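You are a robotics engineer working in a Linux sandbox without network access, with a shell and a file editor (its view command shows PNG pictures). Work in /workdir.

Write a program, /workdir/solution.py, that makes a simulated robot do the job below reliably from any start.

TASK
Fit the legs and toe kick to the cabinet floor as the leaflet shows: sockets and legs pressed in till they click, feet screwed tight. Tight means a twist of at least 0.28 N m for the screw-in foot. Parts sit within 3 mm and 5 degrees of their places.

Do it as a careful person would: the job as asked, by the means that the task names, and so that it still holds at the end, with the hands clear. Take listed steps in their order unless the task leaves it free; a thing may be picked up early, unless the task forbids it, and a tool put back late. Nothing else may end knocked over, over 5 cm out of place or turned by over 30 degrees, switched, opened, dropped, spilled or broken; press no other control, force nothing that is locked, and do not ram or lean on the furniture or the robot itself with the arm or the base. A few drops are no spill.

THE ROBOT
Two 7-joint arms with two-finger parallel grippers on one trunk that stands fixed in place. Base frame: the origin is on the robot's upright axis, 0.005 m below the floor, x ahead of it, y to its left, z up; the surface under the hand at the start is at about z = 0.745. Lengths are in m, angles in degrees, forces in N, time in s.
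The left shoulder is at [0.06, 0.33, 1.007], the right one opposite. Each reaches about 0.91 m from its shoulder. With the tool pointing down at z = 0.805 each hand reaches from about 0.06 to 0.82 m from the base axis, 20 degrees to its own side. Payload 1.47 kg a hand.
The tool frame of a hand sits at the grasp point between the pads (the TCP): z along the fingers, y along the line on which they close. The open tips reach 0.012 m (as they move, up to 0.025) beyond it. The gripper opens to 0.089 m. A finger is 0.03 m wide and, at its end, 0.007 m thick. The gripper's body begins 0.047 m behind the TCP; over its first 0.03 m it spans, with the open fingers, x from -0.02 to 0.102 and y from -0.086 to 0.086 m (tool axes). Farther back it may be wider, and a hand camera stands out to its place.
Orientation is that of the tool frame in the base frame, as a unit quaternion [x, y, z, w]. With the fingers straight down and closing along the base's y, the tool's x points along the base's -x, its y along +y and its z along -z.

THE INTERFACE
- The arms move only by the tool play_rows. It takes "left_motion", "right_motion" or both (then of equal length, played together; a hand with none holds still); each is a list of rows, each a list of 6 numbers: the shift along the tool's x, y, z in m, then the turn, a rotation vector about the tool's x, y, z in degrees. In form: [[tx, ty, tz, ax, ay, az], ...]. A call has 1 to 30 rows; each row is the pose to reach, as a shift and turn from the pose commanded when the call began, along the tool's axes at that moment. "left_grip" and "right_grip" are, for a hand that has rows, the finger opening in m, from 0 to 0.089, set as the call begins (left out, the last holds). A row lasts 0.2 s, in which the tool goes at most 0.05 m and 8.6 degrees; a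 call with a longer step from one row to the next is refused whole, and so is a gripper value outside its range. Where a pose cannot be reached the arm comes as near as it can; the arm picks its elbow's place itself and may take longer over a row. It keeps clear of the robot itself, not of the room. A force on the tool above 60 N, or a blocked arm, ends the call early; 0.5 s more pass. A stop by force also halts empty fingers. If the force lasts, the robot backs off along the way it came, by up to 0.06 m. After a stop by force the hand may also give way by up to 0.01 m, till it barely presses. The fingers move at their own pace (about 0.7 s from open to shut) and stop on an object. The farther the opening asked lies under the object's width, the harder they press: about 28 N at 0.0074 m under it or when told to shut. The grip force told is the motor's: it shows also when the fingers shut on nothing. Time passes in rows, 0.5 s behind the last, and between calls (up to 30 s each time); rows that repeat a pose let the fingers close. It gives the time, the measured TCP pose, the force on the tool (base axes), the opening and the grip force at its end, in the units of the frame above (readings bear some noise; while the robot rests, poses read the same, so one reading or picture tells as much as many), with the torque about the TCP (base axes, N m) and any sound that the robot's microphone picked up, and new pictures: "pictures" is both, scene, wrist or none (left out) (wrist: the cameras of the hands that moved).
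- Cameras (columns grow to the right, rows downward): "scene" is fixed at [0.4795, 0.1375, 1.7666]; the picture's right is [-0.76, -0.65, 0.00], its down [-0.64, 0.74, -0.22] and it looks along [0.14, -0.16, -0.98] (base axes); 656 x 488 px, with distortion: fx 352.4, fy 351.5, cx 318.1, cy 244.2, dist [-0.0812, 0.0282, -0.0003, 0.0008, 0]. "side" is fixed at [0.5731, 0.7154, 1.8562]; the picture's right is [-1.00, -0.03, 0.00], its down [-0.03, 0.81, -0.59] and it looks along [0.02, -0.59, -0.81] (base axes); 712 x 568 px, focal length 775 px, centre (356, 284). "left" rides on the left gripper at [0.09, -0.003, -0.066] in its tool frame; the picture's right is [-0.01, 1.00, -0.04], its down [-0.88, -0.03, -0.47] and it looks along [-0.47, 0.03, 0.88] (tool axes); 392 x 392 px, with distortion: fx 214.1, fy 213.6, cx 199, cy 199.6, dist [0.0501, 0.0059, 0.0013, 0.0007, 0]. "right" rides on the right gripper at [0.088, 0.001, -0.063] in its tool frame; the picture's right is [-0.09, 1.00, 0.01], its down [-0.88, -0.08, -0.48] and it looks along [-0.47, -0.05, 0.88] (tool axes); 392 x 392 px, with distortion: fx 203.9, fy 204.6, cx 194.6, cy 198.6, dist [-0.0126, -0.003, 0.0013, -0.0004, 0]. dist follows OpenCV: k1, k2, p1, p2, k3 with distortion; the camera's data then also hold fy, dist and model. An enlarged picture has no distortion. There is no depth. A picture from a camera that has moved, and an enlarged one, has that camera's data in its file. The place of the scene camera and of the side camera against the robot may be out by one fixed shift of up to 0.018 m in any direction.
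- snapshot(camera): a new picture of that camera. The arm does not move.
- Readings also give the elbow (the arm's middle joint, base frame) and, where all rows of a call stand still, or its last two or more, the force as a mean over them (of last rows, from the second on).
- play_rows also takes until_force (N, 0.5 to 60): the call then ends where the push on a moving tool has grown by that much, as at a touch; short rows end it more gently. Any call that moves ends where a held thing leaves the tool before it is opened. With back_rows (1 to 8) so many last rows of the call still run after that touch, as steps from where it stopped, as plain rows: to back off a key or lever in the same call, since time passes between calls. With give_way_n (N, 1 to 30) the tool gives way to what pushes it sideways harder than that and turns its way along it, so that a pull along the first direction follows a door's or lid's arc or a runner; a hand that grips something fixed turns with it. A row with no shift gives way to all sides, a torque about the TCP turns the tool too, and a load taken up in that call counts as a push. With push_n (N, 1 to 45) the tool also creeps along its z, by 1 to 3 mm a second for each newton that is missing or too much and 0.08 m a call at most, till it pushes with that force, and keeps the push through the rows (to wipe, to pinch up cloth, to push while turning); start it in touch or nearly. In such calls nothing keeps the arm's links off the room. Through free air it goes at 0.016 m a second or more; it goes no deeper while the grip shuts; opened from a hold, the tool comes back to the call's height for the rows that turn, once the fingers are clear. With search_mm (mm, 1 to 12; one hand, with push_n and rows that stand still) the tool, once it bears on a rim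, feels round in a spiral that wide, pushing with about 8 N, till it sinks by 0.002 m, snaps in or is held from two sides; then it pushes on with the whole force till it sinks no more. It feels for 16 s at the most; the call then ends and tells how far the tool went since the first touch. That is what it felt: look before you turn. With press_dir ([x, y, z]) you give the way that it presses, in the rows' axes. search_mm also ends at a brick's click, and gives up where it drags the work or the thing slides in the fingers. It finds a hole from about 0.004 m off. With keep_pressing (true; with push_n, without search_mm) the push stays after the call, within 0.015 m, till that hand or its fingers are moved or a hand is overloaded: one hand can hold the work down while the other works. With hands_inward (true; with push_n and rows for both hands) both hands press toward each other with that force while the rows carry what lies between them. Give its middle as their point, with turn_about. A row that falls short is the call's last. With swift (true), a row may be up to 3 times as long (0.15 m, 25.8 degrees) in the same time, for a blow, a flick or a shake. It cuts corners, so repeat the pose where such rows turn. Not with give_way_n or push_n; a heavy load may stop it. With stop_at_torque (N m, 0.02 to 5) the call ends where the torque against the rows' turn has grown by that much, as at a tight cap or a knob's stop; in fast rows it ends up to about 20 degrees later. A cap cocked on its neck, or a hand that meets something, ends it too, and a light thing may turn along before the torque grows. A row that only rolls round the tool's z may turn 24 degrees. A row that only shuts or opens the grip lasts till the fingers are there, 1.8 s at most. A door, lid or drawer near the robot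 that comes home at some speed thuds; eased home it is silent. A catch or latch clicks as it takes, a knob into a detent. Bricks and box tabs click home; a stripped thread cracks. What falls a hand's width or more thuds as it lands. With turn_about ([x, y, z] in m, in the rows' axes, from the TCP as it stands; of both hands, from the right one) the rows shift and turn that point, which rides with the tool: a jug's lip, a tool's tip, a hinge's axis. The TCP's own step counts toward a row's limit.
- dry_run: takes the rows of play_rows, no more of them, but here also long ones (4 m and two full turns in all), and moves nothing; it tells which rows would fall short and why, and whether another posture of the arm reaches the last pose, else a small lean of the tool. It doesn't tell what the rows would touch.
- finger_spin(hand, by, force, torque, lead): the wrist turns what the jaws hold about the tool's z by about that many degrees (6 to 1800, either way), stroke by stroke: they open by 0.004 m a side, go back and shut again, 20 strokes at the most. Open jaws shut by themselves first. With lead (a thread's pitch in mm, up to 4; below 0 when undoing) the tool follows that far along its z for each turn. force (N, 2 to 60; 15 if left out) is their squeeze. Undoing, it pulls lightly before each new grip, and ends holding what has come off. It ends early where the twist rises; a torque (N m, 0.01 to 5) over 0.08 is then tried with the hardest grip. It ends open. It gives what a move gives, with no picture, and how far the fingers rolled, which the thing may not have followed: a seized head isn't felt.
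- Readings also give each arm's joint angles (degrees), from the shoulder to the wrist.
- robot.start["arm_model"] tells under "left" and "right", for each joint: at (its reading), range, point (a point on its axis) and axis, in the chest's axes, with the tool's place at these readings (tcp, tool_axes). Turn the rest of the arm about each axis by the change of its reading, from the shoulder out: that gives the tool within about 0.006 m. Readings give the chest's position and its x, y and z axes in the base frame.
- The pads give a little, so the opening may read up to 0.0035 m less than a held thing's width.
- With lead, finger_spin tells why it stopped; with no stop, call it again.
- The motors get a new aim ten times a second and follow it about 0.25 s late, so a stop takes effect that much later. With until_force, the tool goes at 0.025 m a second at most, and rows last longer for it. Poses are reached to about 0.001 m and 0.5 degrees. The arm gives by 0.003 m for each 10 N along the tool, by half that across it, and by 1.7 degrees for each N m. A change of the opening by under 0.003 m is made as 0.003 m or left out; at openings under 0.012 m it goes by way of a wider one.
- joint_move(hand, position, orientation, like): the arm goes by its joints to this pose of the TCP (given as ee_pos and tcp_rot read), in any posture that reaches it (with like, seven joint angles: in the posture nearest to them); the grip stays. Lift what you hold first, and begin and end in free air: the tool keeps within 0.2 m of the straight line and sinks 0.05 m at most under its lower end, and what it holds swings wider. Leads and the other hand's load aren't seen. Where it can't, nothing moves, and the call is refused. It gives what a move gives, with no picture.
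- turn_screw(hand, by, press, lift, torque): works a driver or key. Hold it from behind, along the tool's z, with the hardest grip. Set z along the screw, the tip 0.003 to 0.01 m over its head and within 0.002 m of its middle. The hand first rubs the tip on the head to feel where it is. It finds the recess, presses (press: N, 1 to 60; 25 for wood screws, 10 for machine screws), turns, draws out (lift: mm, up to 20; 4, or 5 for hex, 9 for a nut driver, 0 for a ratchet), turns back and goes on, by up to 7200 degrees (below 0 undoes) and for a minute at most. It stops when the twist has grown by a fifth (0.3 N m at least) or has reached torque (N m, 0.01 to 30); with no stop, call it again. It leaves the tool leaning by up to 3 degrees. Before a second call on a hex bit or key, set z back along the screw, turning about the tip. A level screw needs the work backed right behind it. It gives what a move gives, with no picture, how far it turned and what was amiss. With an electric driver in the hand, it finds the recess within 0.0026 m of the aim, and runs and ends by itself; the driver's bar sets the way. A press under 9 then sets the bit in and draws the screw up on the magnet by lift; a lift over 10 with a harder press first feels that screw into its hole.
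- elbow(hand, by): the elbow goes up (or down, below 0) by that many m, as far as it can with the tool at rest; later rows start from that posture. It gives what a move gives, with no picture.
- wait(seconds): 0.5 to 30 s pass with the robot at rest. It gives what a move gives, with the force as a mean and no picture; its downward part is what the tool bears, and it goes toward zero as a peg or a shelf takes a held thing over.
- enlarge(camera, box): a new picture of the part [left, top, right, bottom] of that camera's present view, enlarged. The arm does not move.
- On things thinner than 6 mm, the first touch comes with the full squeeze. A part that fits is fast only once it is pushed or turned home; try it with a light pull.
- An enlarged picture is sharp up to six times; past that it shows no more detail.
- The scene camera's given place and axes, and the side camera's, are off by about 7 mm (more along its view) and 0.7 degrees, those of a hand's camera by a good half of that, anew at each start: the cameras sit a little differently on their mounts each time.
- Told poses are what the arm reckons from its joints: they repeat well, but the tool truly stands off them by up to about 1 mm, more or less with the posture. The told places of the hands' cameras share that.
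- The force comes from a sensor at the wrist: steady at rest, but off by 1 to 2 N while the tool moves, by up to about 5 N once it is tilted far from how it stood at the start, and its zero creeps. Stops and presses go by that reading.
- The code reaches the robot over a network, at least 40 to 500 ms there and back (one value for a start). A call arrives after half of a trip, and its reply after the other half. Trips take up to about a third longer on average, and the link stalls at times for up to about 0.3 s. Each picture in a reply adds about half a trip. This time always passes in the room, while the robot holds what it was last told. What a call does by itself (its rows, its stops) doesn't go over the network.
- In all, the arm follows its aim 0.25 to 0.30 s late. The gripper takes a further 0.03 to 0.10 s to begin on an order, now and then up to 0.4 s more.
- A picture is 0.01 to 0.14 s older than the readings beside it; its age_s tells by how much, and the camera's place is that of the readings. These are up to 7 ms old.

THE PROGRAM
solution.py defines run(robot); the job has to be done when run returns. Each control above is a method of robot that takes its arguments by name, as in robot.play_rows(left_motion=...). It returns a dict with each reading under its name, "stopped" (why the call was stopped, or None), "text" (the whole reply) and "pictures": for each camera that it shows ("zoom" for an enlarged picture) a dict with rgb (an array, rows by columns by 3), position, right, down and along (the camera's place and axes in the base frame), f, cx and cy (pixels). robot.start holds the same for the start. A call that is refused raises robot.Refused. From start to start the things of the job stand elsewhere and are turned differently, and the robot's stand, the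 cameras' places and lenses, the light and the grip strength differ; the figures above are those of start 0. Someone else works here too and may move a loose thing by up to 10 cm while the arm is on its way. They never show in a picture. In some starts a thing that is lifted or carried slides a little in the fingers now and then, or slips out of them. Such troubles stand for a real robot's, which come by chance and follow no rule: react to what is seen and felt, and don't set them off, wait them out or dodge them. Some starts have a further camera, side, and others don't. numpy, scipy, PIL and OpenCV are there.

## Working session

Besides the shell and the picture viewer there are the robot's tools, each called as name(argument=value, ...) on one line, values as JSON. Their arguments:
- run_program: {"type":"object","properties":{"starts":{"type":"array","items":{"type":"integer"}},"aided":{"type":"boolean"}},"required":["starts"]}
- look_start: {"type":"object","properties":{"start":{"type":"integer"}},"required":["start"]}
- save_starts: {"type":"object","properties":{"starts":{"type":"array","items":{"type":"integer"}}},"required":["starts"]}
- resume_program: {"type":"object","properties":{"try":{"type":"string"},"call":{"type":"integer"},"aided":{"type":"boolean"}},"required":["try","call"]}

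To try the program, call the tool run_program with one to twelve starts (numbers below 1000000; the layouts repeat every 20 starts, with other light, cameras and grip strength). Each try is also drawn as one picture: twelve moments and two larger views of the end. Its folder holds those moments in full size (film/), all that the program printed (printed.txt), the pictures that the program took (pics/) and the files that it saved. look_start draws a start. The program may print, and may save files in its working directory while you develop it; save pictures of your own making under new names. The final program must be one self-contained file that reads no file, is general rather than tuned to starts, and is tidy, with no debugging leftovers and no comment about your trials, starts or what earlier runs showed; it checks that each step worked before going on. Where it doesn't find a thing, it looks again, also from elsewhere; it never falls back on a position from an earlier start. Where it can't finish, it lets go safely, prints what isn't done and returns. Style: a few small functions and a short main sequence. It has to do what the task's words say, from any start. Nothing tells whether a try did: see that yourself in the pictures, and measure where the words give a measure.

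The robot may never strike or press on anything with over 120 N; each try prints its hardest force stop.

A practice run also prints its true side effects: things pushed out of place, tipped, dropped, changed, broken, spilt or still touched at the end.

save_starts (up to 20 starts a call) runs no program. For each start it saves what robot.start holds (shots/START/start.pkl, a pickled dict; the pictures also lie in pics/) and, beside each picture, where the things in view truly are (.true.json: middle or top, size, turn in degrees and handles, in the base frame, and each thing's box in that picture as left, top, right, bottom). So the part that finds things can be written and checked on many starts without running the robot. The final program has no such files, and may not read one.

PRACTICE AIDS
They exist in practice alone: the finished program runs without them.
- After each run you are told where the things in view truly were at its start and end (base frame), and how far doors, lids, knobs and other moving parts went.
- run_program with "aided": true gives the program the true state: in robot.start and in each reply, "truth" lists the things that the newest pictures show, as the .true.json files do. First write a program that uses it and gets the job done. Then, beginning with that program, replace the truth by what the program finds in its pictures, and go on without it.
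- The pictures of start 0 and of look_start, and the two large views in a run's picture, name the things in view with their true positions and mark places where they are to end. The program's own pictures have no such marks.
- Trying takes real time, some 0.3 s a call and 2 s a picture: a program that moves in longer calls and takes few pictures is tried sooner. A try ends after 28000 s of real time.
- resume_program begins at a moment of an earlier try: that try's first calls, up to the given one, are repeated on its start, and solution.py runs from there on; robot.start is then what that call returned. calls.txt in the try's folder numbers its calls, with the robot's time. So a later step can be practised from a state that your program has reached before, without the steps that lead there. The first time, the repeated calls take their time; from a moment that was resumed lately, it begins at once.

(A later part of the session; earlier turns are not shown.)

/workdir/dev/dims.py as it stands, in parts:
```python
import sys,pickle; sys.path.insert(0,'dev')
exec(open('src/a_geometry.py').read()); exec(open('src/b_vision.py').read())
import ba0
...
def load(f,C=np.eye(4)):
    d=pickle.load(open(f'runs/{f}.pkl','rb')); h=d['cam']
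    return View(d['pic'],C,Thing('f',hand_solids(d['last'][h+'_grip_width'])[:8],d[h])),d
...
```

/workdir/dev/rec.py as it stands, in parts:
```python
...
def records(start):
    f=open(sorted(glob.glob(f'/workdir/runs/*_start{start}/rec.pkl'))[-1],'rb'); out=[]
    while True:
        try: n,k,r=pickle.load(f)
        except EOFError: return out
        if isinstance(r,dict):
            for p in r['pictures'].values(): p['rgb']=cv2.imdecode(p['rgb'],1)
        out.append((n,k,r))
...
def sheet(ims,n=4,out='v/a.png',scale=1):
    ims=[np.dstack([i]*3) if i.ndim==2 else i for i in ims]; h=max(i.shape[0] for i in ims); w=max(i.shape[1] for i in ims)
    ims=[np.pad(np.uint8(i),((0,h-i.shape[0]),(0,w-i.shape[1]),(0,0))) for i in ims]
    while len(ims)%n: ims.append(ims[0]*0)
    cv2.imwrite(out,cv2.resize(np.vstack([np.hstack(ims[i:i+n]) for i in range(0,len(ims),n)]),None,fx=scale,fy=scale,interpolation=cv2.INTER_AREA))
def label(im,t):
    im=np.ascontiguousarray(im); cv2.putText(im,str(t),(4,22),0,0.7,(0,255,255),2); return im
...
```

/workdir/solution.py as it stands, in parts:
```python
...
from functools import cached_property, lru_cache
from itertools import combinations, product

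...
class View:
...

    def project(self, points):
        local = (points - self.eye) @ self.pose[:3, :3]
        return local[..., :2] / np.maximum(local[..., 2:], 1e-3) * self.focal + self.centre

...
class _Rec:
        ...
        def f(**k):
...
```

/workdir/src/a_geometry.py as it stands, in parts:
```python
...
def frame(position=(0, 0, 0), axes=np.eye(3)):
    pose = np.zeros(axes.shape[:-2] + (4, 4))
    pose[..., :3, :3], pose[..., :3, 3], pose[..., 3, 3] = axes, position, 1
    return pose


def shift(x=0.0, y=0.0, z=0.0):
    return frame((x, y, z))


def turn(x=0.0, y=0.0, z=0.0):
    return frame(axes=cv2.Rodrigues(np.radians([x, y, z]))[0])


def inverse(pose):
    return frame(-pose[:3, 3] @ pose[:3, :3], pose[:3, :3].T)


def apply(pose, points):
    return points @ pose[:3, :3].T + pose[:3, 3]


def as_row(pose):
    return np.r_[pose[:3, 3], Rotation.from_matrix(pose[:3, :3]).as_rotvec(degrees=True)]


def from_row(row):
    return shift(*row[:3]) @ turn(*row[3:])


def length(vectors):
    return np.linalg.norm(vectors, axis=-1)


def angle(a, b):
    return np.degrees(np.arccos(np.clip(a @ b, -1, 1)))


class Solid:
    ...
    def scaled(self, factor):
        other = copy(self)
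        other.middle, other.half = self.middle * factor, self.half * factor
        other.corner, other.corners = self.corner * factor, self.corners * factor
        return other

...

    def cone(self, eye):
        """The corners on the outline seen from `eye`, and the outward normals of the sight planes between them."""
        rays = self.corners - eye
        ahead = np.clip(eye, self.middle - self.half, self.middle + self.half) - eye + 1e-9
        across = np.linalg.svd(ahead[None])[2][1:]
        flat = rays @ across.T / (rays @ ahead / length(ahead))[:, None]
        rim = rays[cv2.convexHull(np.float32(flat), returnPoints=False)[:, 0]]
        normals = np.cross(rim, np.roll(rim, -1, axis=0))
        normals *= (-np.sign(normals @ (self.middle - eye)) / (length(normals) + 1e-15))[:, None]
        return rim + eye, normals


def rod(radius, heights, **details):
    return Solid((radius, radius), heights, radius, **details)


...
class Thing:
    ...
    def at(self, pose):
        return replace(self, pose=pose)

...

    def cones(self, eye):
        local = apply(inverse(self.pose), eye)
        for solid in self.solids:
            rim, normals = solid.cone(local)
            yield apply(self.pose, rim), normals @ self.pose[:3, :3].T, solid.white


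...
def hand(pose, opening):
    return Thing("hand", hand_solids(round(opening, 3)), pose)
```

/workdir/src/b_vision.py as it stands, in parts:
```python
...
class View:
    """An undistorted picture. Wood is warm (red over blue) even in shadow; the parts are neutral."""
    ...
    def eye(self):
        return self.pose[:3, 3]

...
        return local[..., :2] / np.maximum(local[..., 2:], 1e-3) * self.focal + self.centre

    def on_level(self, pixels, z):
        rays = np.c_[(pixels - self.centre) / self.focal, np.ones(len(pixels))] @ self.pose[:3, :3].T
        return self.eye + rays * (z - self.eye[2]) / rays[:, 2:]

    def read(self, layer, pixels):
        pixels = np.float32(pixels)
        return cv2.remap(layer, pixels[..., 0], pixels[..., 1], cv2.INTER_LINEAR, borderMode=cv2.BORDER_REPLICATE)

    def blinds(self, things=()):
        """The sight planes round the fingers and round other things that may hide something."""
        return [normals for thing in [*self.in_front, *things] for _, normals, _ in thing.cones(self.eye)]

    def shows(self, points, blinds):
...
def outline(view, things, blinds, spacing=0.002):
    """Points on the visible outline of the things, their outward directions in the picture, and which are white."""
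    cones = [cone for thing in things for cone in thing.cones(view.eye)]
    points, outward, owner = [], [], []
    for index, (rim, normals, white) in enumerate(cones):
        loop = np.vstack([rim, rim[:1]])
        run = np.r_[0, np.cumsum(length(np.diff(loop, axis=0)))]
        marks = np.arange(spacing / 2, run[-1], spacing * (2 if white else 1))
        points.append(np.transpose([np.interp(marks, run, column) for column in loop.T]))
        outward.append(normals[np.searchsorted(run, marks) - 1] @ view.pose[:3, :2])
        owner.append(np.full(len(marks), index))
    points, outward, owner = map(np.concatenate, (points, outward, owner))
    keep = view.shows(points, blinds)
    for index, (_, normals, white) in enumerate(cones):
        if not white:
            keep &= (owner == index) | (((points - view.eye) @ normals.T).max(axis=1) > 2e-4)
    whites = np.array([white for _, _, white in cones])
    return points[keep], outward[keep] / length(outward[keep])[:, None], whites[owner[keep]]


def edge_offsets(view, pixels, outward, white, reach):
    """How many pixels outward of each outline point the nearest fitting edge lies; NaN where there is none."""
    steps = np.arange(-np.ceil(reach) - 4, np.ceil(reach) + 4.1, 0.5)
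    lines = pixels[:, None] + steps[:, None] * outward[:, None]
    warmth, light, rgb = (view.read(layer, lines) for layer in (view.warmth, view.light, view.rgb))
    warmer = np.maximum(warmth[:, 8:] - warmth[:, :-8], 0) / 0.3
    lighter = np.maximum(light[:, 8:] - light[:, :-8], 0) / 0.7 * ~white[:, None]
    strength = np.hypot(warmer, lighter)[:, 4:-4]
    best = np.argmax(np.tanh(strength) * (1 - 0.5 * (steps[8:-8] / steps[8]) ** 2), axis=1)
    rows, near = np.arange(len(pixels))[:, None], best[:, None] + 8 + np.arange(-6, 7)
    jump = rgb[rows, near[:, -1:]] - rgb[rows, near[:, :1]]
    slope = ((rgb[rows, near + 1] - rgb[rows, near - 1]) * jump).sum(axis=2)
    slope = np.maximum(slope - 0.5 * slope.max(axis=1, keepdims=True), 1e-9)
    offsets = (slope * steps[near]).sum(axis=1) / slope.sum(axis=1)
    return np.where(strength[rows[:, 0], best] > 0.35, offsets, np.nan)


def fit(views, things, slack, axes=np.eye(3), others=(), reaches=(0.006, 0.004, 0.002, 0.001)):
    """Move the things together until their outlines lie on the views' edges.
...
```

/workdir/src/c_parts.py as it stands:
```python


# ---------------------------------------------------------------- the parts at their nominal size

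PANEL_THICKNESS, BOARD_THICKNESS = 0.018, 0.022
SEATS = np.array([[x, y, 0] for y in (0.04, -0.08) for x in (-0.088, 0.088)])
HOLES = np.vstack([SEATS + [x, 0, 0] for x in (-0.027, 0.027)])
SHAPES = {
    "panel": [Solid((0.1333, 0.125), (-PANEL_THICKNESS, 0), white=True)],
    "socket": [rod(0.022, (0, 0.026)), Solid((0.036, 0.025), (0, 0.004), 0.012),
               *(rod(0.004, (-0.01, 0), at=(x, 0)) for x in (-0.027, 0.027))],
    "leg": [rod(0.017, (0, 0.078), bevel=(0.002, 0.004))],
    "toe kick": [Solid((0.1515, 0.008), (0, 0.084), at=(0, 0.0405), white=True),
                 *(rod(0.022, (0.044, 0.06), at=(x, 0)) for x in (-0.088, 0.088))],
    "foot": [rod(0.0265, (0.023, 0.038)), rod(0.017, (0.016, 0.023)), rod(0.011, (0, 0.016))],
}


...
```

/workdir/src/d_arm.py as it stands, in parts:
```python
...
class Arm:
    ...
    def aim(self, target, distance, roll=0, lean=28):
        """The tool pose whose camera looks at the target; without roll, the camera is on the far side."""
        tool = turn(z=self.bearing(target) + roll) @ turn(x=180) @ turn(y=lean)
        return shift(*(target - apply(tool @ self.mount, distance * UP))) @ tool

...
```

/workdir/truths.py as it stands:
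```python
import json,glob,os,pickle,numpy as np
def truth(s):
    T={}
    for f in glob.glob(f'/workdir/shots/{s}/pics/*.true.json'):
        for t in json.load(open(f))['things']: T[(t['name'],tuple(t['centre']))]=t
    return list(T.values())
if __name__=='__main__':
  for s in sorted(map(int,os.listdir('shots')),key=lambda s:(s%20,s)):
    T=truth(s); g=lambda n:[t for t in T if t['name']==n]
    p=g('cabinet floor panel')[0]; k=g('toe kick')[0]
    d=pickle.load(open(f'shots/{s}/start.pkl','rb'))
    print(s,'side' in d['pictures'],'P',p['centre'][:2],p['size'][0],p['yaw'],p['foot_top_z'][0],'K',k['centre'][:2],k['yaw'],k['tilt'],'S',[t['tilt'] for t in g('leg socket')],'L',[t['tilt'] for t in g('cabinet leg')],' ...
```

```bash
cd /workdir && python3 - <<'E'
s=open('src/b_vision.py').read()
s=s.replace('''    def project(self, points):
        local = (points - self.eye) @ self.pose[:3, :3]''','''    def project(self, points, pose=None):
        local = apply(inverse(self.pose if pose is None else pose), points)''')
open('src/b_vision.py','w').write(s)
E
cat >> src/c_parts.py <<'E'


def model(kind, scale, pose=np.eye(4)):
    return Thing(kind, [solid.scaled(scale) for solid in SHAPES[kind]], pose)
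E
cat > src/e_find.py <<'E'


# ---------------------------------------------------------------- finding things

def dark_dots(view):
    darkness = 0.7 - np.exp(-cv2.morphologyEx(view.light, cv2.MORPH_BLACKHAT, np.ones((17, 17))))
    cores = cv2.dilate(np.uint8(darkness > 0.25), np.ones((3, 3))) & (darkness > 0)
    count, labels, boxes, _ = cv2.connectedComponentsWithStats(cores)
    dots = [label for label in range(1, count) if 6 < boxes[label, 4] < 200 and boxes[label, 2:4].max() < 17]
    return np.reshape(ndimage.center_of_mass(darkness, labels, dots), (-1, 2))[:, ::-1]


def find_panel(view, level):
    """The bare panel's rough pose and scale from the pattern of its holes, or None."""
    spots, pattern = view.on_level(dark_dots(view), level) @ [1, 1j, 0], HOLES @ [1, 1j, 0]
    matches = [(0.3, None)]
    for first, last in permutations(spots, 2):
        stretch = (last - first) / (pattern[-1] - pattern[0])
        middle, scale = first - stretch * pattern[0], abs(stretch)
        if 0.8 < scale < 1.25 and (np.abs(middle + stretch * pattern[:, None] - spots).min(axis=1) < 0.004).sum() >= 6:
            pose = shift(middle.real, middle.imag, level) @ turn(z=np.angle(stretch, deg=True))
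            matches.append((fit([view], [model("panel", scale, pose)], np.zeros(6), reaches=[0.008])[1], (pose, scale)))
    return max(matches, key=itemgetter(0))[1]


def calibrate(views, pose, scale):
    """The panel's exact pose and scale, the correction of the camera's place, and the share of holes that agree."""
    dots = [np.vstack([dark_dots(view), [-999, -999]]) for view in views]

    def unpack(values):
        return pose @ shift(*values[:3]) @ turn(z=values[3]), scale + values[4], from_row(values[5:])

    def misses(values):
        panel, size, correction = unpack(values)
        holes = [view.project(apply(panel, HOLES * size), view.pose @ correction) for view in views]
        return np.ravel([seen[length(hole[:, None] - seen).argmin(axis=1)] - hole for hole, seen in zip(holes, dots)])

    values = np.zeros(11)
    for tolerance in (6, 2, 0.4):
        values = least_squares(misses, values, loss="cauchy", f_scale=tolerance, x_scale="jac").x
    return *unpack(values), np.mean(length(misses(values).reshape(-1, 2)) < 0.8)
E
sed -i 's/from itertools import combinations, product/from itertools import permutations, product\nfrom operator import itemgetter/' src/a_geometry.py
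cat > dev/off.py <<'E'
import sys,glob; sys.path[:0]=['dev','.']
from rec import *
from truths import truth
exec(compile(''.join(open(f).read() for f in sorted(glob.glob('src/*.py'))),'solution.py','exec'))
np.set_printoptions(precision=4,suppress=True,linewidth=170)
ST=[34,21,23,22,26,29,31,33,36,20]
def shots(s,C={}):
    out=[]; last={}
    for i,(n,k,r) in enumerate(records(s)):
        if not isinstance(r,dict): continue
        if n in('snapshot','enlarge'):
            h=k['camera']; T=frame(last[h+'_ee_pos'],Rotation.from_quat(last[h+'_tcp_rot']).as_matrix())
            v=View(r['pictures'][h if n=='snapshot' else 'zoom'],C.get(h,np.eye(4)),Thing('f',hand(T,last[h+'_grip_width']).solids[:8],T)); v.side=h; v.n=i; v.tool=T; out.append(v)
        else: last.update(r)
    return out
def draw(v,things,others=(),k=2,box=None):
    im=cv2.resize(np.clip(255*(v.rgb[...,::-1]/255)**0.6,0,255).astype(np.uint8),None,fx=k,fy=k)
    for t in things:
        p,o,w=outline(v,t if isinstance(t,list) else [t],v.blinds(others))
        for u in v.project(p): cv2.circle(im,tuple(np.int32((u+.5)*k*8-4)),5,(0,255,0),-1,cv2.LINE_AA,3)
    return im
def calibrated(s,show=False):
    V=shots(s); g=find_panel(V[0],0.76); C={}
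    for h,vs in(('left',V[1:5]),('right',V[9:13])):
        t=time.time(); P,sc,C[h],share=calibrate(vs,*g)
        if show: print(s,h[0],P[:3,3],round(np.degrees(np.arctan2(P[1,0],P[0,0])),2),round(sc,4),(as_row(C[h])*[1e3,1e3,1e3,1,1,1]).round(1),share,round(time.time()-t,2))
        if show:
            p=model('panel',sc,P); print('     edge fit',*[(as_row(inverse(P)@f.pose)[[0,1,5]]*[1e3,1e3,1]).round(1) for v in shots(s,C) if v.n in [w.n for w in vs] for f,sh in [fit([v],[p],[.005,.005,0,0,0,2])]])
    return shots(s,C),model('panel',sc,P),sc
if __name__=='__main__':
    for s in ST: calibrated(s,True)
E
python3 dev/off.py
```

```text
34 l [0.4709 0.0695 0.7687] -87.39 1.16 [  1.7  -0.4 -29.4  -0.2   0.3   0.5] 1.0 0.05
     edge fit [-0.1  0.1  0. ] [-0.2 -0.1  0. ] [-0.1 -0.2  0. ] [-0.  -0.1 -0. ]
34 r [0.481  0.0666 0.7729] -87.25 1.7438 [  -7.5    3.3 -204.3   -0.4   -0.2   -0.3] 1.0 0.05
     edge fit [-0.  -0.4  0. ] [ 0.1 -0.9  0. ] [ 0.5 -0.5 -0.1] [ 0.1  0.5 -0.1]
21 l [0.3606 0.0099 0.7644] -178.26 1.0692 [ -1.8  -5.8 -11.3   0.1   0.2   0.4] 1.0 0.04
     edge fit [ 0.2 -0.2  0. ] [ 0.  -0.3  0. ] [ 0.2 -0.5 -0. ] [ 0.   0.4 -0.1]
21 r [0.3601 0.0118 0.7645] -178.17 0.9857 [ 1.6 -2.6  8.4  0.  -0.2 -0.3] 1.0 0.05
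     edge fit [ 0.1 -0.1 -0. ] [-0.  -0.   0.1] [ 0. -0.  0.] [ 0.2  0.  -0.1]
23 l [0.5194 0.0041 0.6895] -91.4 5.0819 [   -6.1    -6.9 -1207.8     0.1     0.2    -0.8] 1.0 0.05
     edge fit [0.3 1.1 0.1] [ 0.3 -0.4  0. ] [-0.1 -1.1 -0.1] [-0.2 -0.7 -0. ]
23 r [ 0.9877 -0.0066  0.413 ] -92.17 29.1291 [    2.2    11.8 -8273.4    -0.      0.3    -0.1] 1.0 0.07
     edge fit [ 1.1 -7.5  0. ] [-4.  -6.1  0. ] [-0.2  4.2  0. ] [ 0.8  2.6 -0. ]
22 l [ 0.3917 -0.0189  0.7677] -102.68 1.1236 [  2.5   1.4 -60.8  -0.    0.8  -0.3] 1.0 0.06
     edge fit [-0.3  0.9  0. ] [-0.3 -0.3  0.1] [ 0.1 -0.3  0.1] [ 0.6 -0.3 -0.1]
22 r [ 0.39   -0.0185  0.7664] -103.3 1.0182 [ -2.3  -4.4 -26.    0.1  -0.5   0.7] 0.96875 0.07
     edge fit [ 0.1 -0.2  0. ] [-0.1 -0.1  0. ] [-0.1 -0.1  0. ] [-0.   2.2 -0. ]
26 l [ 0.4754 -0.0437  0.7655] -83.7 1.0296 [ 3.  -2.2  2.5 -0.2 -0.6  0.3] 0.9375 0.05
     edge fit [-0.1  1.5 -0. ] [-0.2 -0.  -0.1] [-0.1 -0.1 -0.1] [-0.1 -0.1  0. ]
26 r [ 0.491  -0.0415  0.7699] -83.24 1.7699 [   1.2   -2.5 -197.3   -0.1    0.4   -0. ] 1.0 0.05
     edge fit [ 0.  -0.3  0. ] [-0.1  0.1  0. ] [ 0.3 -0.1 -0. ] [ 0.2 -0.  -0. ]
29 l [ 0.4891 -0.0423  0.7525] -102.24 0.8813 [ 0.4 -1.6 35.3 -0.1  0.5 -0.3] 0.96875 0.05
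     edge fit [-0.1  0.5 -0. ] [-0.1  0.  -0. ] [-0.1 -0.1 -0. ] [ 0.7 -0.   0.1]
29 r [ 0.593  -0.1014  0.701 ] -102.6 7.3348 [   -2.2   -10.8 -1943.5    -0.2     0.2    -0.3] 1.0 0.06
     edge fit [-0.  -0.7 -0. ] [-0.7 -1.  -0. ] [-0.1 -1.1  0. ] [-0.4  1.8 -0. ]
31 l [0.4356 0.0163 0.7585] -99.23 0.4753 [ -0.3   0.4 155.5   0.    0.2   0.2] 0.96875 0.06
     edge fit [-0.  0.  0.] [ 0.  -0.1  0. ] [-0.  -0.1 -0.1] [-0.1  0.  -0. ]
31 r [0.4498 0.0132 0.7552] -99.69 1.2038 [ -2.4  -2.6 -62.9   0.3   0.1   0.6] 1.0 0.04
     edge fit [-0.1 -0.4  0.1] [-0.2 -0.1  0.1] [ 0.1  0.3 -0. ] [0.  2.8 0. ]
33 l [0.4169 0.0912 0.765 ] -92.98 1.0386 [ 0.2  0.  13.8 -0.3  0.1 -0.1] 0.96875 0.06
     edge fit [-0.2 -0.   0. ] [-0.3 -0.3  0.1] [ 0.  -0.1 -0. ] [ 0.1 -0.   0. ]
33 r [0.4178 0.0914 0.7649] -92.76 1.0441 [-4.1  0.9  3.6 -0.1  0.2 -0.6] 0.96875 0.05
     edge fit [-0.1 -0.5 -0. ] [-0.1 -0.1  0. ] [-0.   0.1 -0. ] [ 0.1  0.6 -0.1]
36 l [0.5393 0.1247 0.742 ] -90.25 1.2199 [  1.4   0.1 -69.5  -0.2  -0.3   0.8] 1.0 0.05
     edge fit [-0.2  0.5  0. ] [-0.5 -0.2  0. ] [-0.1 -0.   0. ] [ 0.5  0.  -0.1]
36 r [0.5369 0.1244 0.7447] -89.32 1.1001 [  4.7   2.5 -49.7   0.2   0.1   0. ] 1.0 0.04
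     edge fit [ 0.  -0.1  0. ] [-0.  -0.2  0. ] [ 0.2  0.  -0. ] [-0.1  0.4 -0.1]
20 l [ 0.5221 -0.0183  0.7652] 179.86 1.4409 [  -1.    -7.3 -122.8    0.     0.    -0.3] 1.0 0.05
     edge fit [-0.1 -0.5  0. ] [ 0.3 -0.6  0.1] [ 0.2 -0.   0. ] [ 0.2  2.8 -0.2]
20 r [ 0.5237 -0.0198  0.7636] 179.76 1.4826 [  -2.3   -1.4 -131.2   -0.     0.    -0. ] 1.0 0.05
     edge fit [-0.1 -0.3  0. ] [ 0.3 -0.2  0. ] [ 0.1  0.  -0. ] [-0.1 -0.1 -0. ]
```

```bash
cd /workdir && python3 - <<'E'
s=open('src/e_find.py').read()
s=s.replace('''for view in views]

    def unpack''','''for view in views]
    shown = np.concatenate([view.shows(apply(pose, HOLES * scale), view.blinds()) for view in views])

    def unpack''')
s=s.replace('''        return np.ravel([seen[length(hole[:, None] - seen).argmin(axis=1)] - hole for hole, seen in zip(holes, dots)])''','''        nearest = [seen[length(pixels[:, None] - seen).argmin(axis=1)] for pixels, seen in zip(holes, dots)]
        return (np.vstack(nearest) - np.vstack(holes))[shown].ravel()''')
open('src/e_find.py','w').write(s)
s=open('dev/off.py').read()
s=s.replace("V[1:5]","V[:9]").replace("V[9:13]","V[9:17]").replace("        if show:\n            p=","        if show==2:\n            p=")
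open('dev/off.py','w').write(s)
E
python3 dev/off.py; cat > dev/t2.py <<'E'
from off import *
ims=[]
for s,i in((20,12),(31,12),(26,1),(20,4)):
    V,p,sc=calibrated(s); f,sh=fit([V[i]],[p],[.005,.005,0,0,0,2]); print(as_row(inverse(p.pose)@f.pose),sh); ims.append(draw(V[i],[p]))
sheet(ims,2)
# covariance of candidate calibration view sets
class R: start=pickle.load(open('shots/0/start.pkl','rb'))
a=Arm(R,'left'); mid=np.array([0.45,0,0.76]); v=V[0]
for S in [[(0.26,-120,5),(0.4,0,28),(0.24,40,35),(0.3,120,5)],[(0.27,-120,0),(0.4,0,28),(0.25,60,35),(0.25,-60,35),(0.27,120,0)],[(0.27,-120,0),(0.4,0,28),(0.27,120,0)],[(0.4,0,28),(0.26,0,28),(0.27,-110,0),(0.27,110,0)]]:
    P=[a.aim(mid,*k)@a.mount for k in S]
    f=lambda x:np.ravel([v.project(apply(shift(*mid+x[:3]/1e3)@turn(z=x[3]),HOLES*(1+x[4]/1e3)),p@from_row(x[5:]*[1e-3,1e-3,1e-3,1,1,1])) for p in P])
    J=np.transpose([(f(e*.01)-f(e*0))*100 for e in np.eye(11)]); print((0.12*np.sqrt(np.diag(np.linalg.inv(J.T@J)))).round(2))
E
python3 dev/t2.py
```

```text
34 l [0.4686 0.07   0.7675] -87.11 1.0326 [ 1.2 -0.2  7.  -0.1  0.3  0.2] 0.9322033898305084 0.1
34 r [0.4685 0.0693 0.767 ] -87.13 1.0333 [-5.3  1.4  1.6 -0.4 -0.1 -0.4] 1.0 0.08
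21 l [0.3603 0.0109 0.7641] -178.31 1.0239 [-2.1 -5.   2.1  0.2  0.3  0.5] 0.9824561403508771 0.1
21 r [0.3603 0.0109 0.7646] -178.27 1.0237 [ 1.4 -2.5 -2.8  0.  -0.2 -0.2] 0.8823529411764706 0.1
23 l [0.44   0.0084 0.7463] -92.44 1.0032 [ 0.5 -3.4  2.1 -0.2 -0.1  0.2] 0.8571428571428571 0.11
23 r [0.4398 0.0094 0.7473] -92.28 1.0048 [ 0.4 -0.8  5.5 -0.1  0.2  0. ] 0.9622641509433962 0.09
22 l [ 0.3888 -0.0172  0.7662] -102.74 0.9376 [ 2.5  0.9 -0.8 -0.1  0.7 -0.3] 0.9 0.12
22 r [ 0.3889 -0.0175  0.766 ] -102.8 0.9374 [-2.7 -3.7 -0.2  0.2 -0.4  0.2] 0.8076923076923077 0.12
26 l [ 0.476  -0.0435  0.7657] -83.44 1.0559 [ 2.6 -2.3 -5.1 -0.2 -0.5  0.1] 0.9333333333333333 0.1
26 r [ 0.4758 -0.0438  0.766 ] -83.47 1.0564 [ 0.8 -1.9  3.1 -0.2  0.4  0.2] 0.9056603773584906 0.11
29 l [ 0.4908 -0.0433  0.7517] -102.59 0.9871 [ 0.8 -2.2  3.4 -0.2  0.4  0. ] 0.9152542372881356 0.09
29 r [ 0.4898 -0.0439  0.7528] -102.64 0.9855 [-0.9 -1.1 -2.4 -0.1  0.2 -0.2] 1.0 0.08
31 l [0.4452 0.0147 0.7575] -99.18 0.9739 [-0.4  0.6  2.9  0.1  0.2  0.1] 0.9661016949152542 0.09
31 r [0.4455 0.0141 0.7558] -99.26 0.9764 [-2.2 -2.5  6.   0.2  0.1  0.2] 0.8363636363636363 0.09
33 l [0.4176 0.0911 0.7651] -93.17 1.0739 [ 0.6 -0.   4.2 -0.3  0.   0.1] 1.0 0.09
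33 r [0.4184 0.0912 0.765 ] -93.19 1.0751 [-3.8  0.7 -5.2 -0.1  0.1 -0.2] 0.9591836734693877 0.08
36 l [0.5344 0.1243 0.7462] -89.55 0.9501 [-0.6 -0.2 12.1 -0.2  0.   0.1] 0.896551724137931 0.1
36 r [0.5342 0.1241 0.7469] -89.53 0.9484 [ 4.1  2.5 -1.7  0.2  0.1  0.3] 1.0 0.07
20 l [ 0.5205 -0.0092  0.7636] 179.72 1.0216 [-0.7 -5.1  0.4  0.1  0.1 -0.1] 0.9298245614035088 0.09
20 r [ 0.5215 -0.0094  0.7623] 179.79 1.0238 [-1.7 -1.3  2.4 -0.   0.  -0.1] 0.98 0.08
[-0.0001 -0.0002  0.      0.      0.     -0.0038] 0.9647359388180697
[ 0.0002  0.0021  0.      0.      0.     -0.0316] 0.8786075534014259
[-0.0004  0.0017  0.      0.      0.      0.0192] 0.8075639282899106
[ 0.0009  0.0018  0.      0.      0.     -0.2317] 0.8422078170817399
[0.04 0.03 0.16 0.16 1.61 0.13 0.14 0.45 0.03 0.03 0.16]
[0.03 0.02 0.09 0.11 1.8  0.13 0.13 0.49 0.03 0.03 0.11]
[0.04 0.04 0.36 0.13 2.2  0.22 0.42 0.69 0.06 0.04 0.13]
[0.04 0.03 0.16 0.12 2.03 0.16 0.18 0.58 0.03 0.03 0.12]
```

View /workdir/v/a.png

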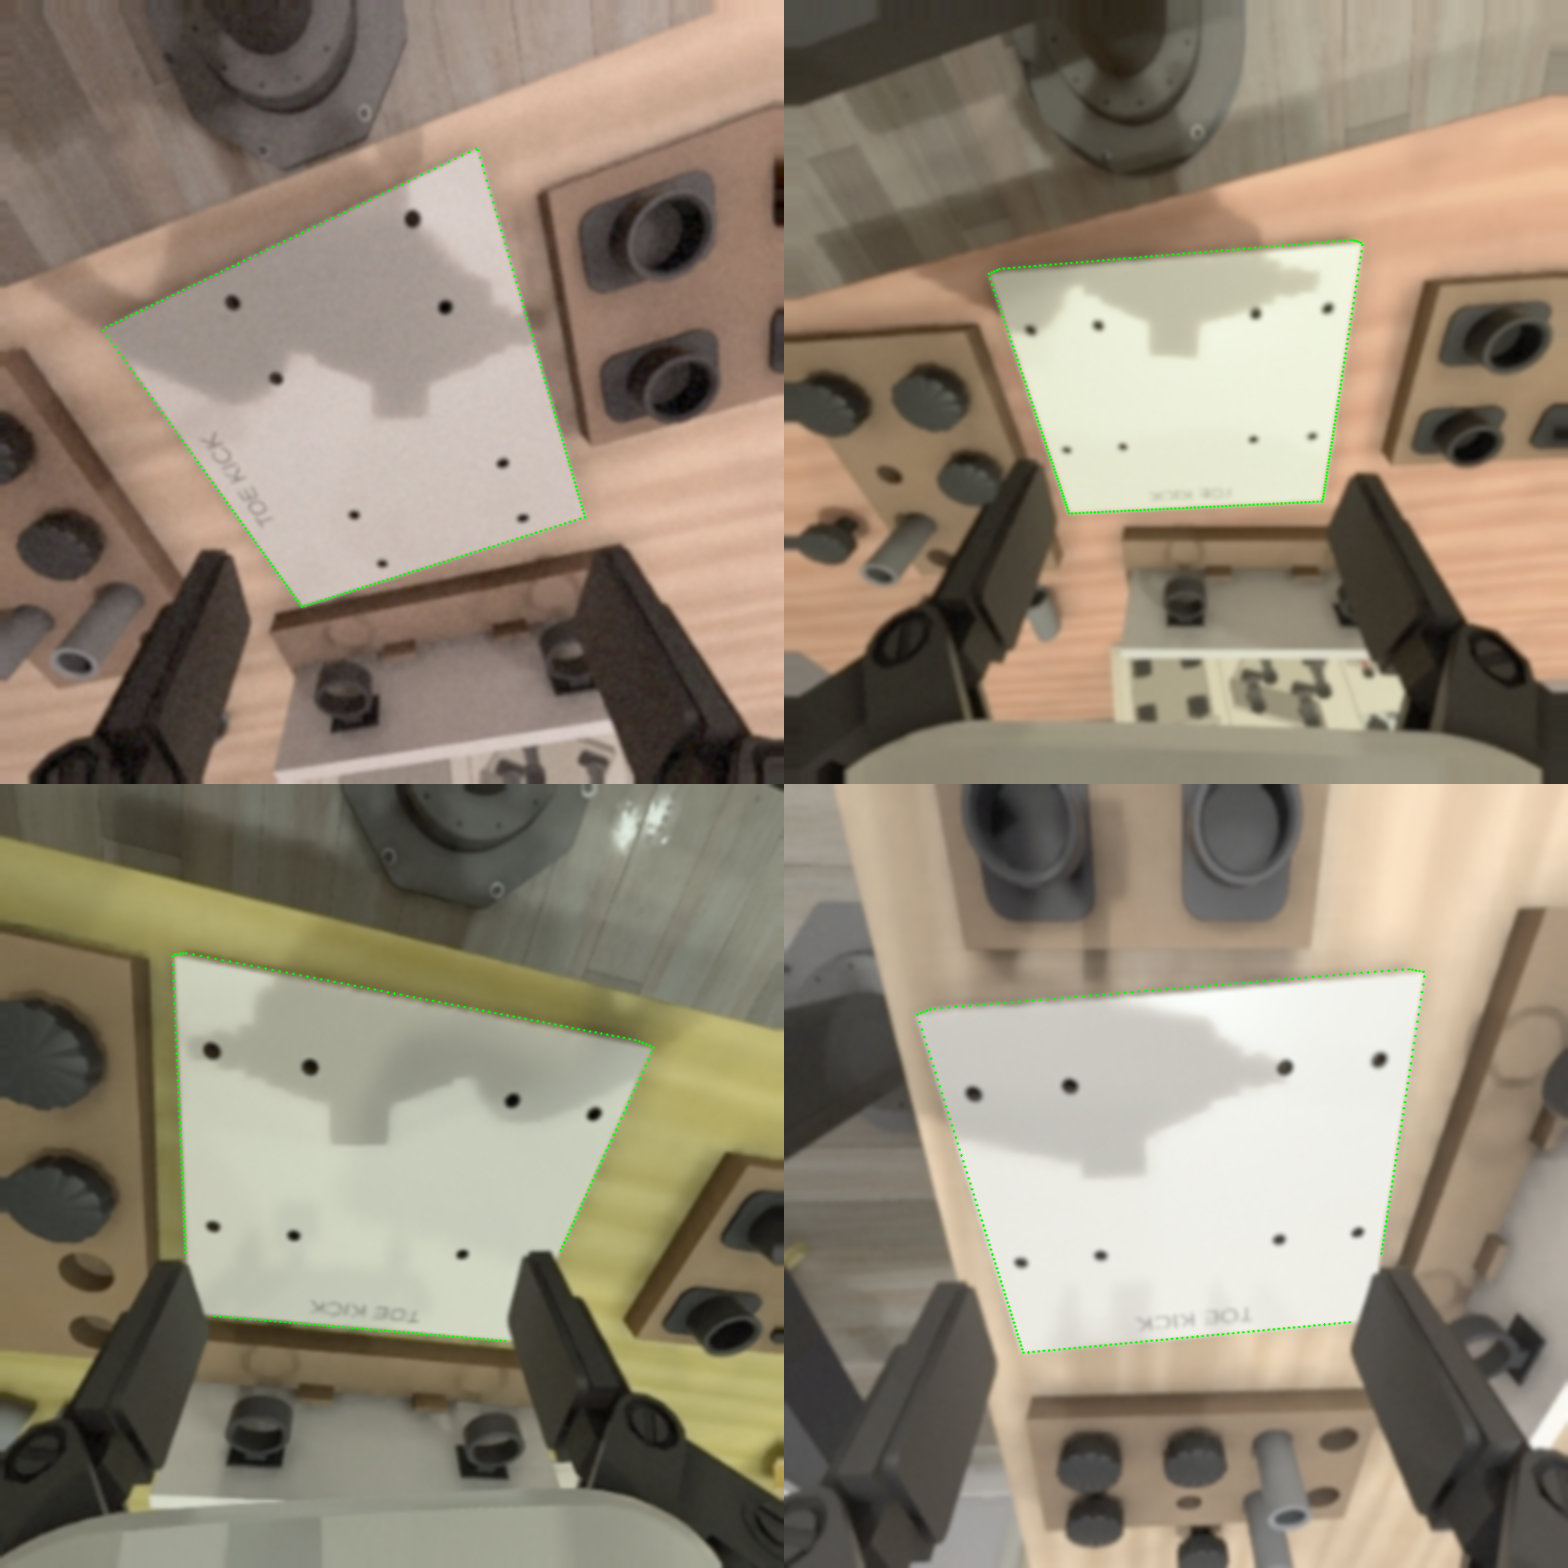

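```bash
cd /workdir && python3 - <<'E'
def sub(f,*pairs):
    s=open(f).read()
    for a,b in zip(pairs[::2],pairs[1::2]):
        assert a in s,(f,a); s=s.replace(a,b)
    open(f,'w').write(s)
import inspect
open('dev/sub.py','w').write('''def sub(f,*pairs):
    s=open(f).read()
    for a,b in zip(pairs[::2],pairs[1::2]):
        assert a in s,(f,a); s=s.replace(a,b)
    open(f,'w').write(s)
''')
sub('src/a_geometry.py','def cone(self, eye):','def cone(self, eye, top_only):','rays = self.corners - eye','rays = (self.corners[-4:] if top_only else self.corners) - eye',
'normals @ (self.middle - eye)','normals @ rays.mean(axis=0)',
'def cones(self, eye):','def cones(self, eye, white_tops=False):','solid.cone(local)','solid.cone(local, white_tops and solid.white)')
sub('src/b_vision.py','for cone in thing.cones(view.eye)]','for cone in thing.cones(view.eye, white_tops=True)]',
'''    lighter = np.maximum(light[:, 8:] - light[:, :-8], 0) / 0.7 * ~white[:, None]
    strength = np.hypot(warmer, lighter)''','''    contrast = np.maximum((light[:, 8:] - light[:, :-8]) * np.where(white, -1, 1)[:, None], 0) / 0.7
    strength = np.hypot(warmer, contrast)''')
sub('src/d_arm.py','solids[:8]','solids[:10]'); sub('dev/off.py','solids[:8]','solids[:10]')
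sub('src/c_parts.py','white=True)],\n    "socket"','white=True),\n              *(rod(0.0045, (0, 0), at=hole[:2]) for hole in HOLES)],\n    "socket"')
E
cat > dev/t2.py <<'E'
from off import *
ims=[]; E=[]
for s in ST:
    V,p,sc=calibrated(s)
    for i in(1,2,3,4,9,10,11,12):
        f,sh=fit([V[i]],[p.at(p.pose@shift(.003,-.002))],[.005,.005,0,0,0,2]); E.append(np.r_[as_row(inverse(p.pose)@f.pose)[[0,1,5]]*[1e3,1e3,1],sh])
    if s in(31,26,34):
      for v in(V[4],V[12]):
        px=np.mgrid[:392,:392][::-1].reshape(2,-1).T; m=v.shows(apply(v.pose,np.c_[(px-v.centre)/v.focal,np.ones(len(px))]),v.blinds()).reshape(392,392); im=draw(v,[],k=1); im[~m,2]=160; ims.append(im)
E=np.array(E).reshape(-1,4,4); print(abs(E-E.mean(1,keepdims=True)).max((0,1)),E.std(1).mean(0),E[...,3].min())
sheet(ims,3)
E
python3 dev/t2.py
```

```text
[0.4892 0.5916 0.0914 0.0514] [0.1595 0.1596 0.026  0.0113] 0.8348082791758297
```

View /workdir/v/a.png

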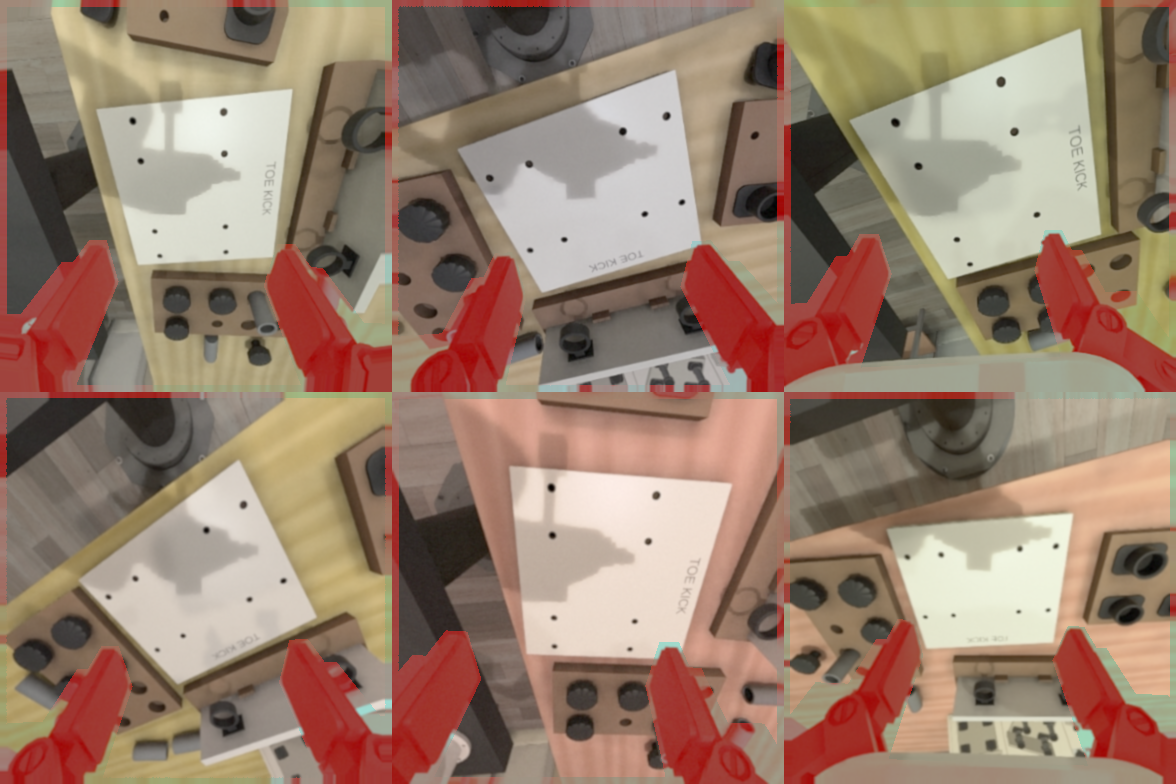

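```bash
cd /workdir && cat >> src/e_find.py <<'E'


CELL = 0.003
GRID = np.moveaxis(np.mgrid[0.1:1.05:CELL, -0.75:0.75:CELL], 0, -1)


def neutral_map(views, z):
    """For each cell of the grid at this height, whether hardly any view sees wood through it."""
    points = np.dstack([GRID, np.full(GRID.shape[:2], z)])
    seen, wood = np.zeros((2, *GRID.shape[:2]))
    for view in views:
        shown = view.shows(points, view.blinds()) & (length(points - view.eye) < 1.7 * (view.eye[2] - z))
        neutral = np.percentile(view.warmth, 12)
        seen += shown
        wood += shown * (view.read(view.warmth, view.project(points)) > neutral + 0.15)
    return wood, seen
E
cat > dev/t2.py <<'E'
from off import *
import pickle
ims=[]; D={}
for s in ST:
    V,p,sc=calibrated(s); table=p.pose[2,3]-0.018*sc
    t=time.time(); wood,seen=neutral_map(V,table+0.031*sc); f=1-wood/np.maximum(seen,1)
    im=np.dstack([f*255*(seen>0),f*255*(seen>0),f*255*(seen>0)*(f<0.85)]); ims.append(label(np.uint8(im[::-1,::-1]),s))
    if s in(20,23,29):
      for v in V[3:9:2]+V[12:17:2]:
        H=apply(p.pose,HOLES*0.8); k=v.shows(H,v.blinds()); g=lambda n:[round(float(v.read(cv2.blur(v.warmth,(5,5)),v.project(np.array([[t['centre']]])))[0,0]),2) for t in truth(s) if t['name']==n and v.shows(np.array([t['centre']]),v.blinds())[0]][:2]
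        print(s,v.n,np.percentile(v.warmth,[3,12,25,50,75]).round(2),'panel',v.read(v.warmth,v.project(H[k])[None]).mean().round(2) if k.any() else None,g('leg socket'),g('cabinet leg'),g('screw-in foot'))
print(time.time()-t); sheet(ims[:9],3)
E
python3 dev/t2.py
```

```text
23 9 [-0.04 -0.01  0.01  0.1   0.39] panel -0.01 [-0.04, -0.06] [0.01] [-0.05, -0.06]
23 13 [-0.01  0.01  0.07  0.36  0.4 ] panel -0.0 [-0.05, -0.02] [0.01] [-0.05]
23 17 [-0.04  0.01  0.06  0.23  0.41] panel 0.01 [-0.07, -0.07] [0.17, 0.07] [0.21, 0.23]
23 28 [-0.02  0.    0.04  0.11  0.34] panel 0.01 [-0.04, -0.04] [] [-0.03, -0.03]
23 32 [-0.03  0.02  0.11  0.34  0.38] panel 0.01 [] [-0.07, -0.06] [-0.04, -0.05]
23 36 [-0.04 -0.02 -0.    0.11  0.35] panel -0.01 [] [-0.01, -0.08] [-0.04, -0.05]
29 9 [0.03 0.04 0.08 0.21 0.53] panel 0.04 [0.03, 0.08] [] [0.03, 0.04]
29 13 [0.04 0.06 0.13 0.43 0.53] panel 0.05 [0.04, 0.04] [] []
29 17 [0.04 0.09 0.15 0.49 0.54] panel 0.06 [0.03, 0.03] [] []
29 28 [0.03 0.04 0.08 0.18 0.51] panel 0.05 [0.03, 0.06] [0.01] [0.03]
29 32 [0.02 0.08 0.21 0.5  0.54] panel 0.02 [] [0.01, -0.0] [0.03, 0.05]
29 36 [0.02 0.03 0.08 0.25 0.52] panel 0.03 [] [0.03, 0.01] [0.05, 0.05]
20 9 [0.01 0.03 0.06 0.19 0.41] panel 0.04 [0.02, 0.02] [] []
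20 13 [0.03 0.05 0.1  0.36 0.41] panel 0.04 [0.01, 0.0] [] []
20 17 [0.04 0.07 0.18 0.39 0.42] panel 0.06 [0.01, 0.02] [] []
20 28 [0.14 0.16 0.19 0.33 0.5 ] panel 0.17 [0.15, 0.16] [0.18, 0.15] [0.18]
20 32 [0.13 0.18 0.27 0.49 0.53] panel 0.15 [] [0.14, 0.14] [0.15, 0.2]
20 36 [0.13 0.15 0.17 0.35 0.51] panel 0.15 [] [0.16, 0.15] [0.19, 0.14]
0.7579145431518555
```

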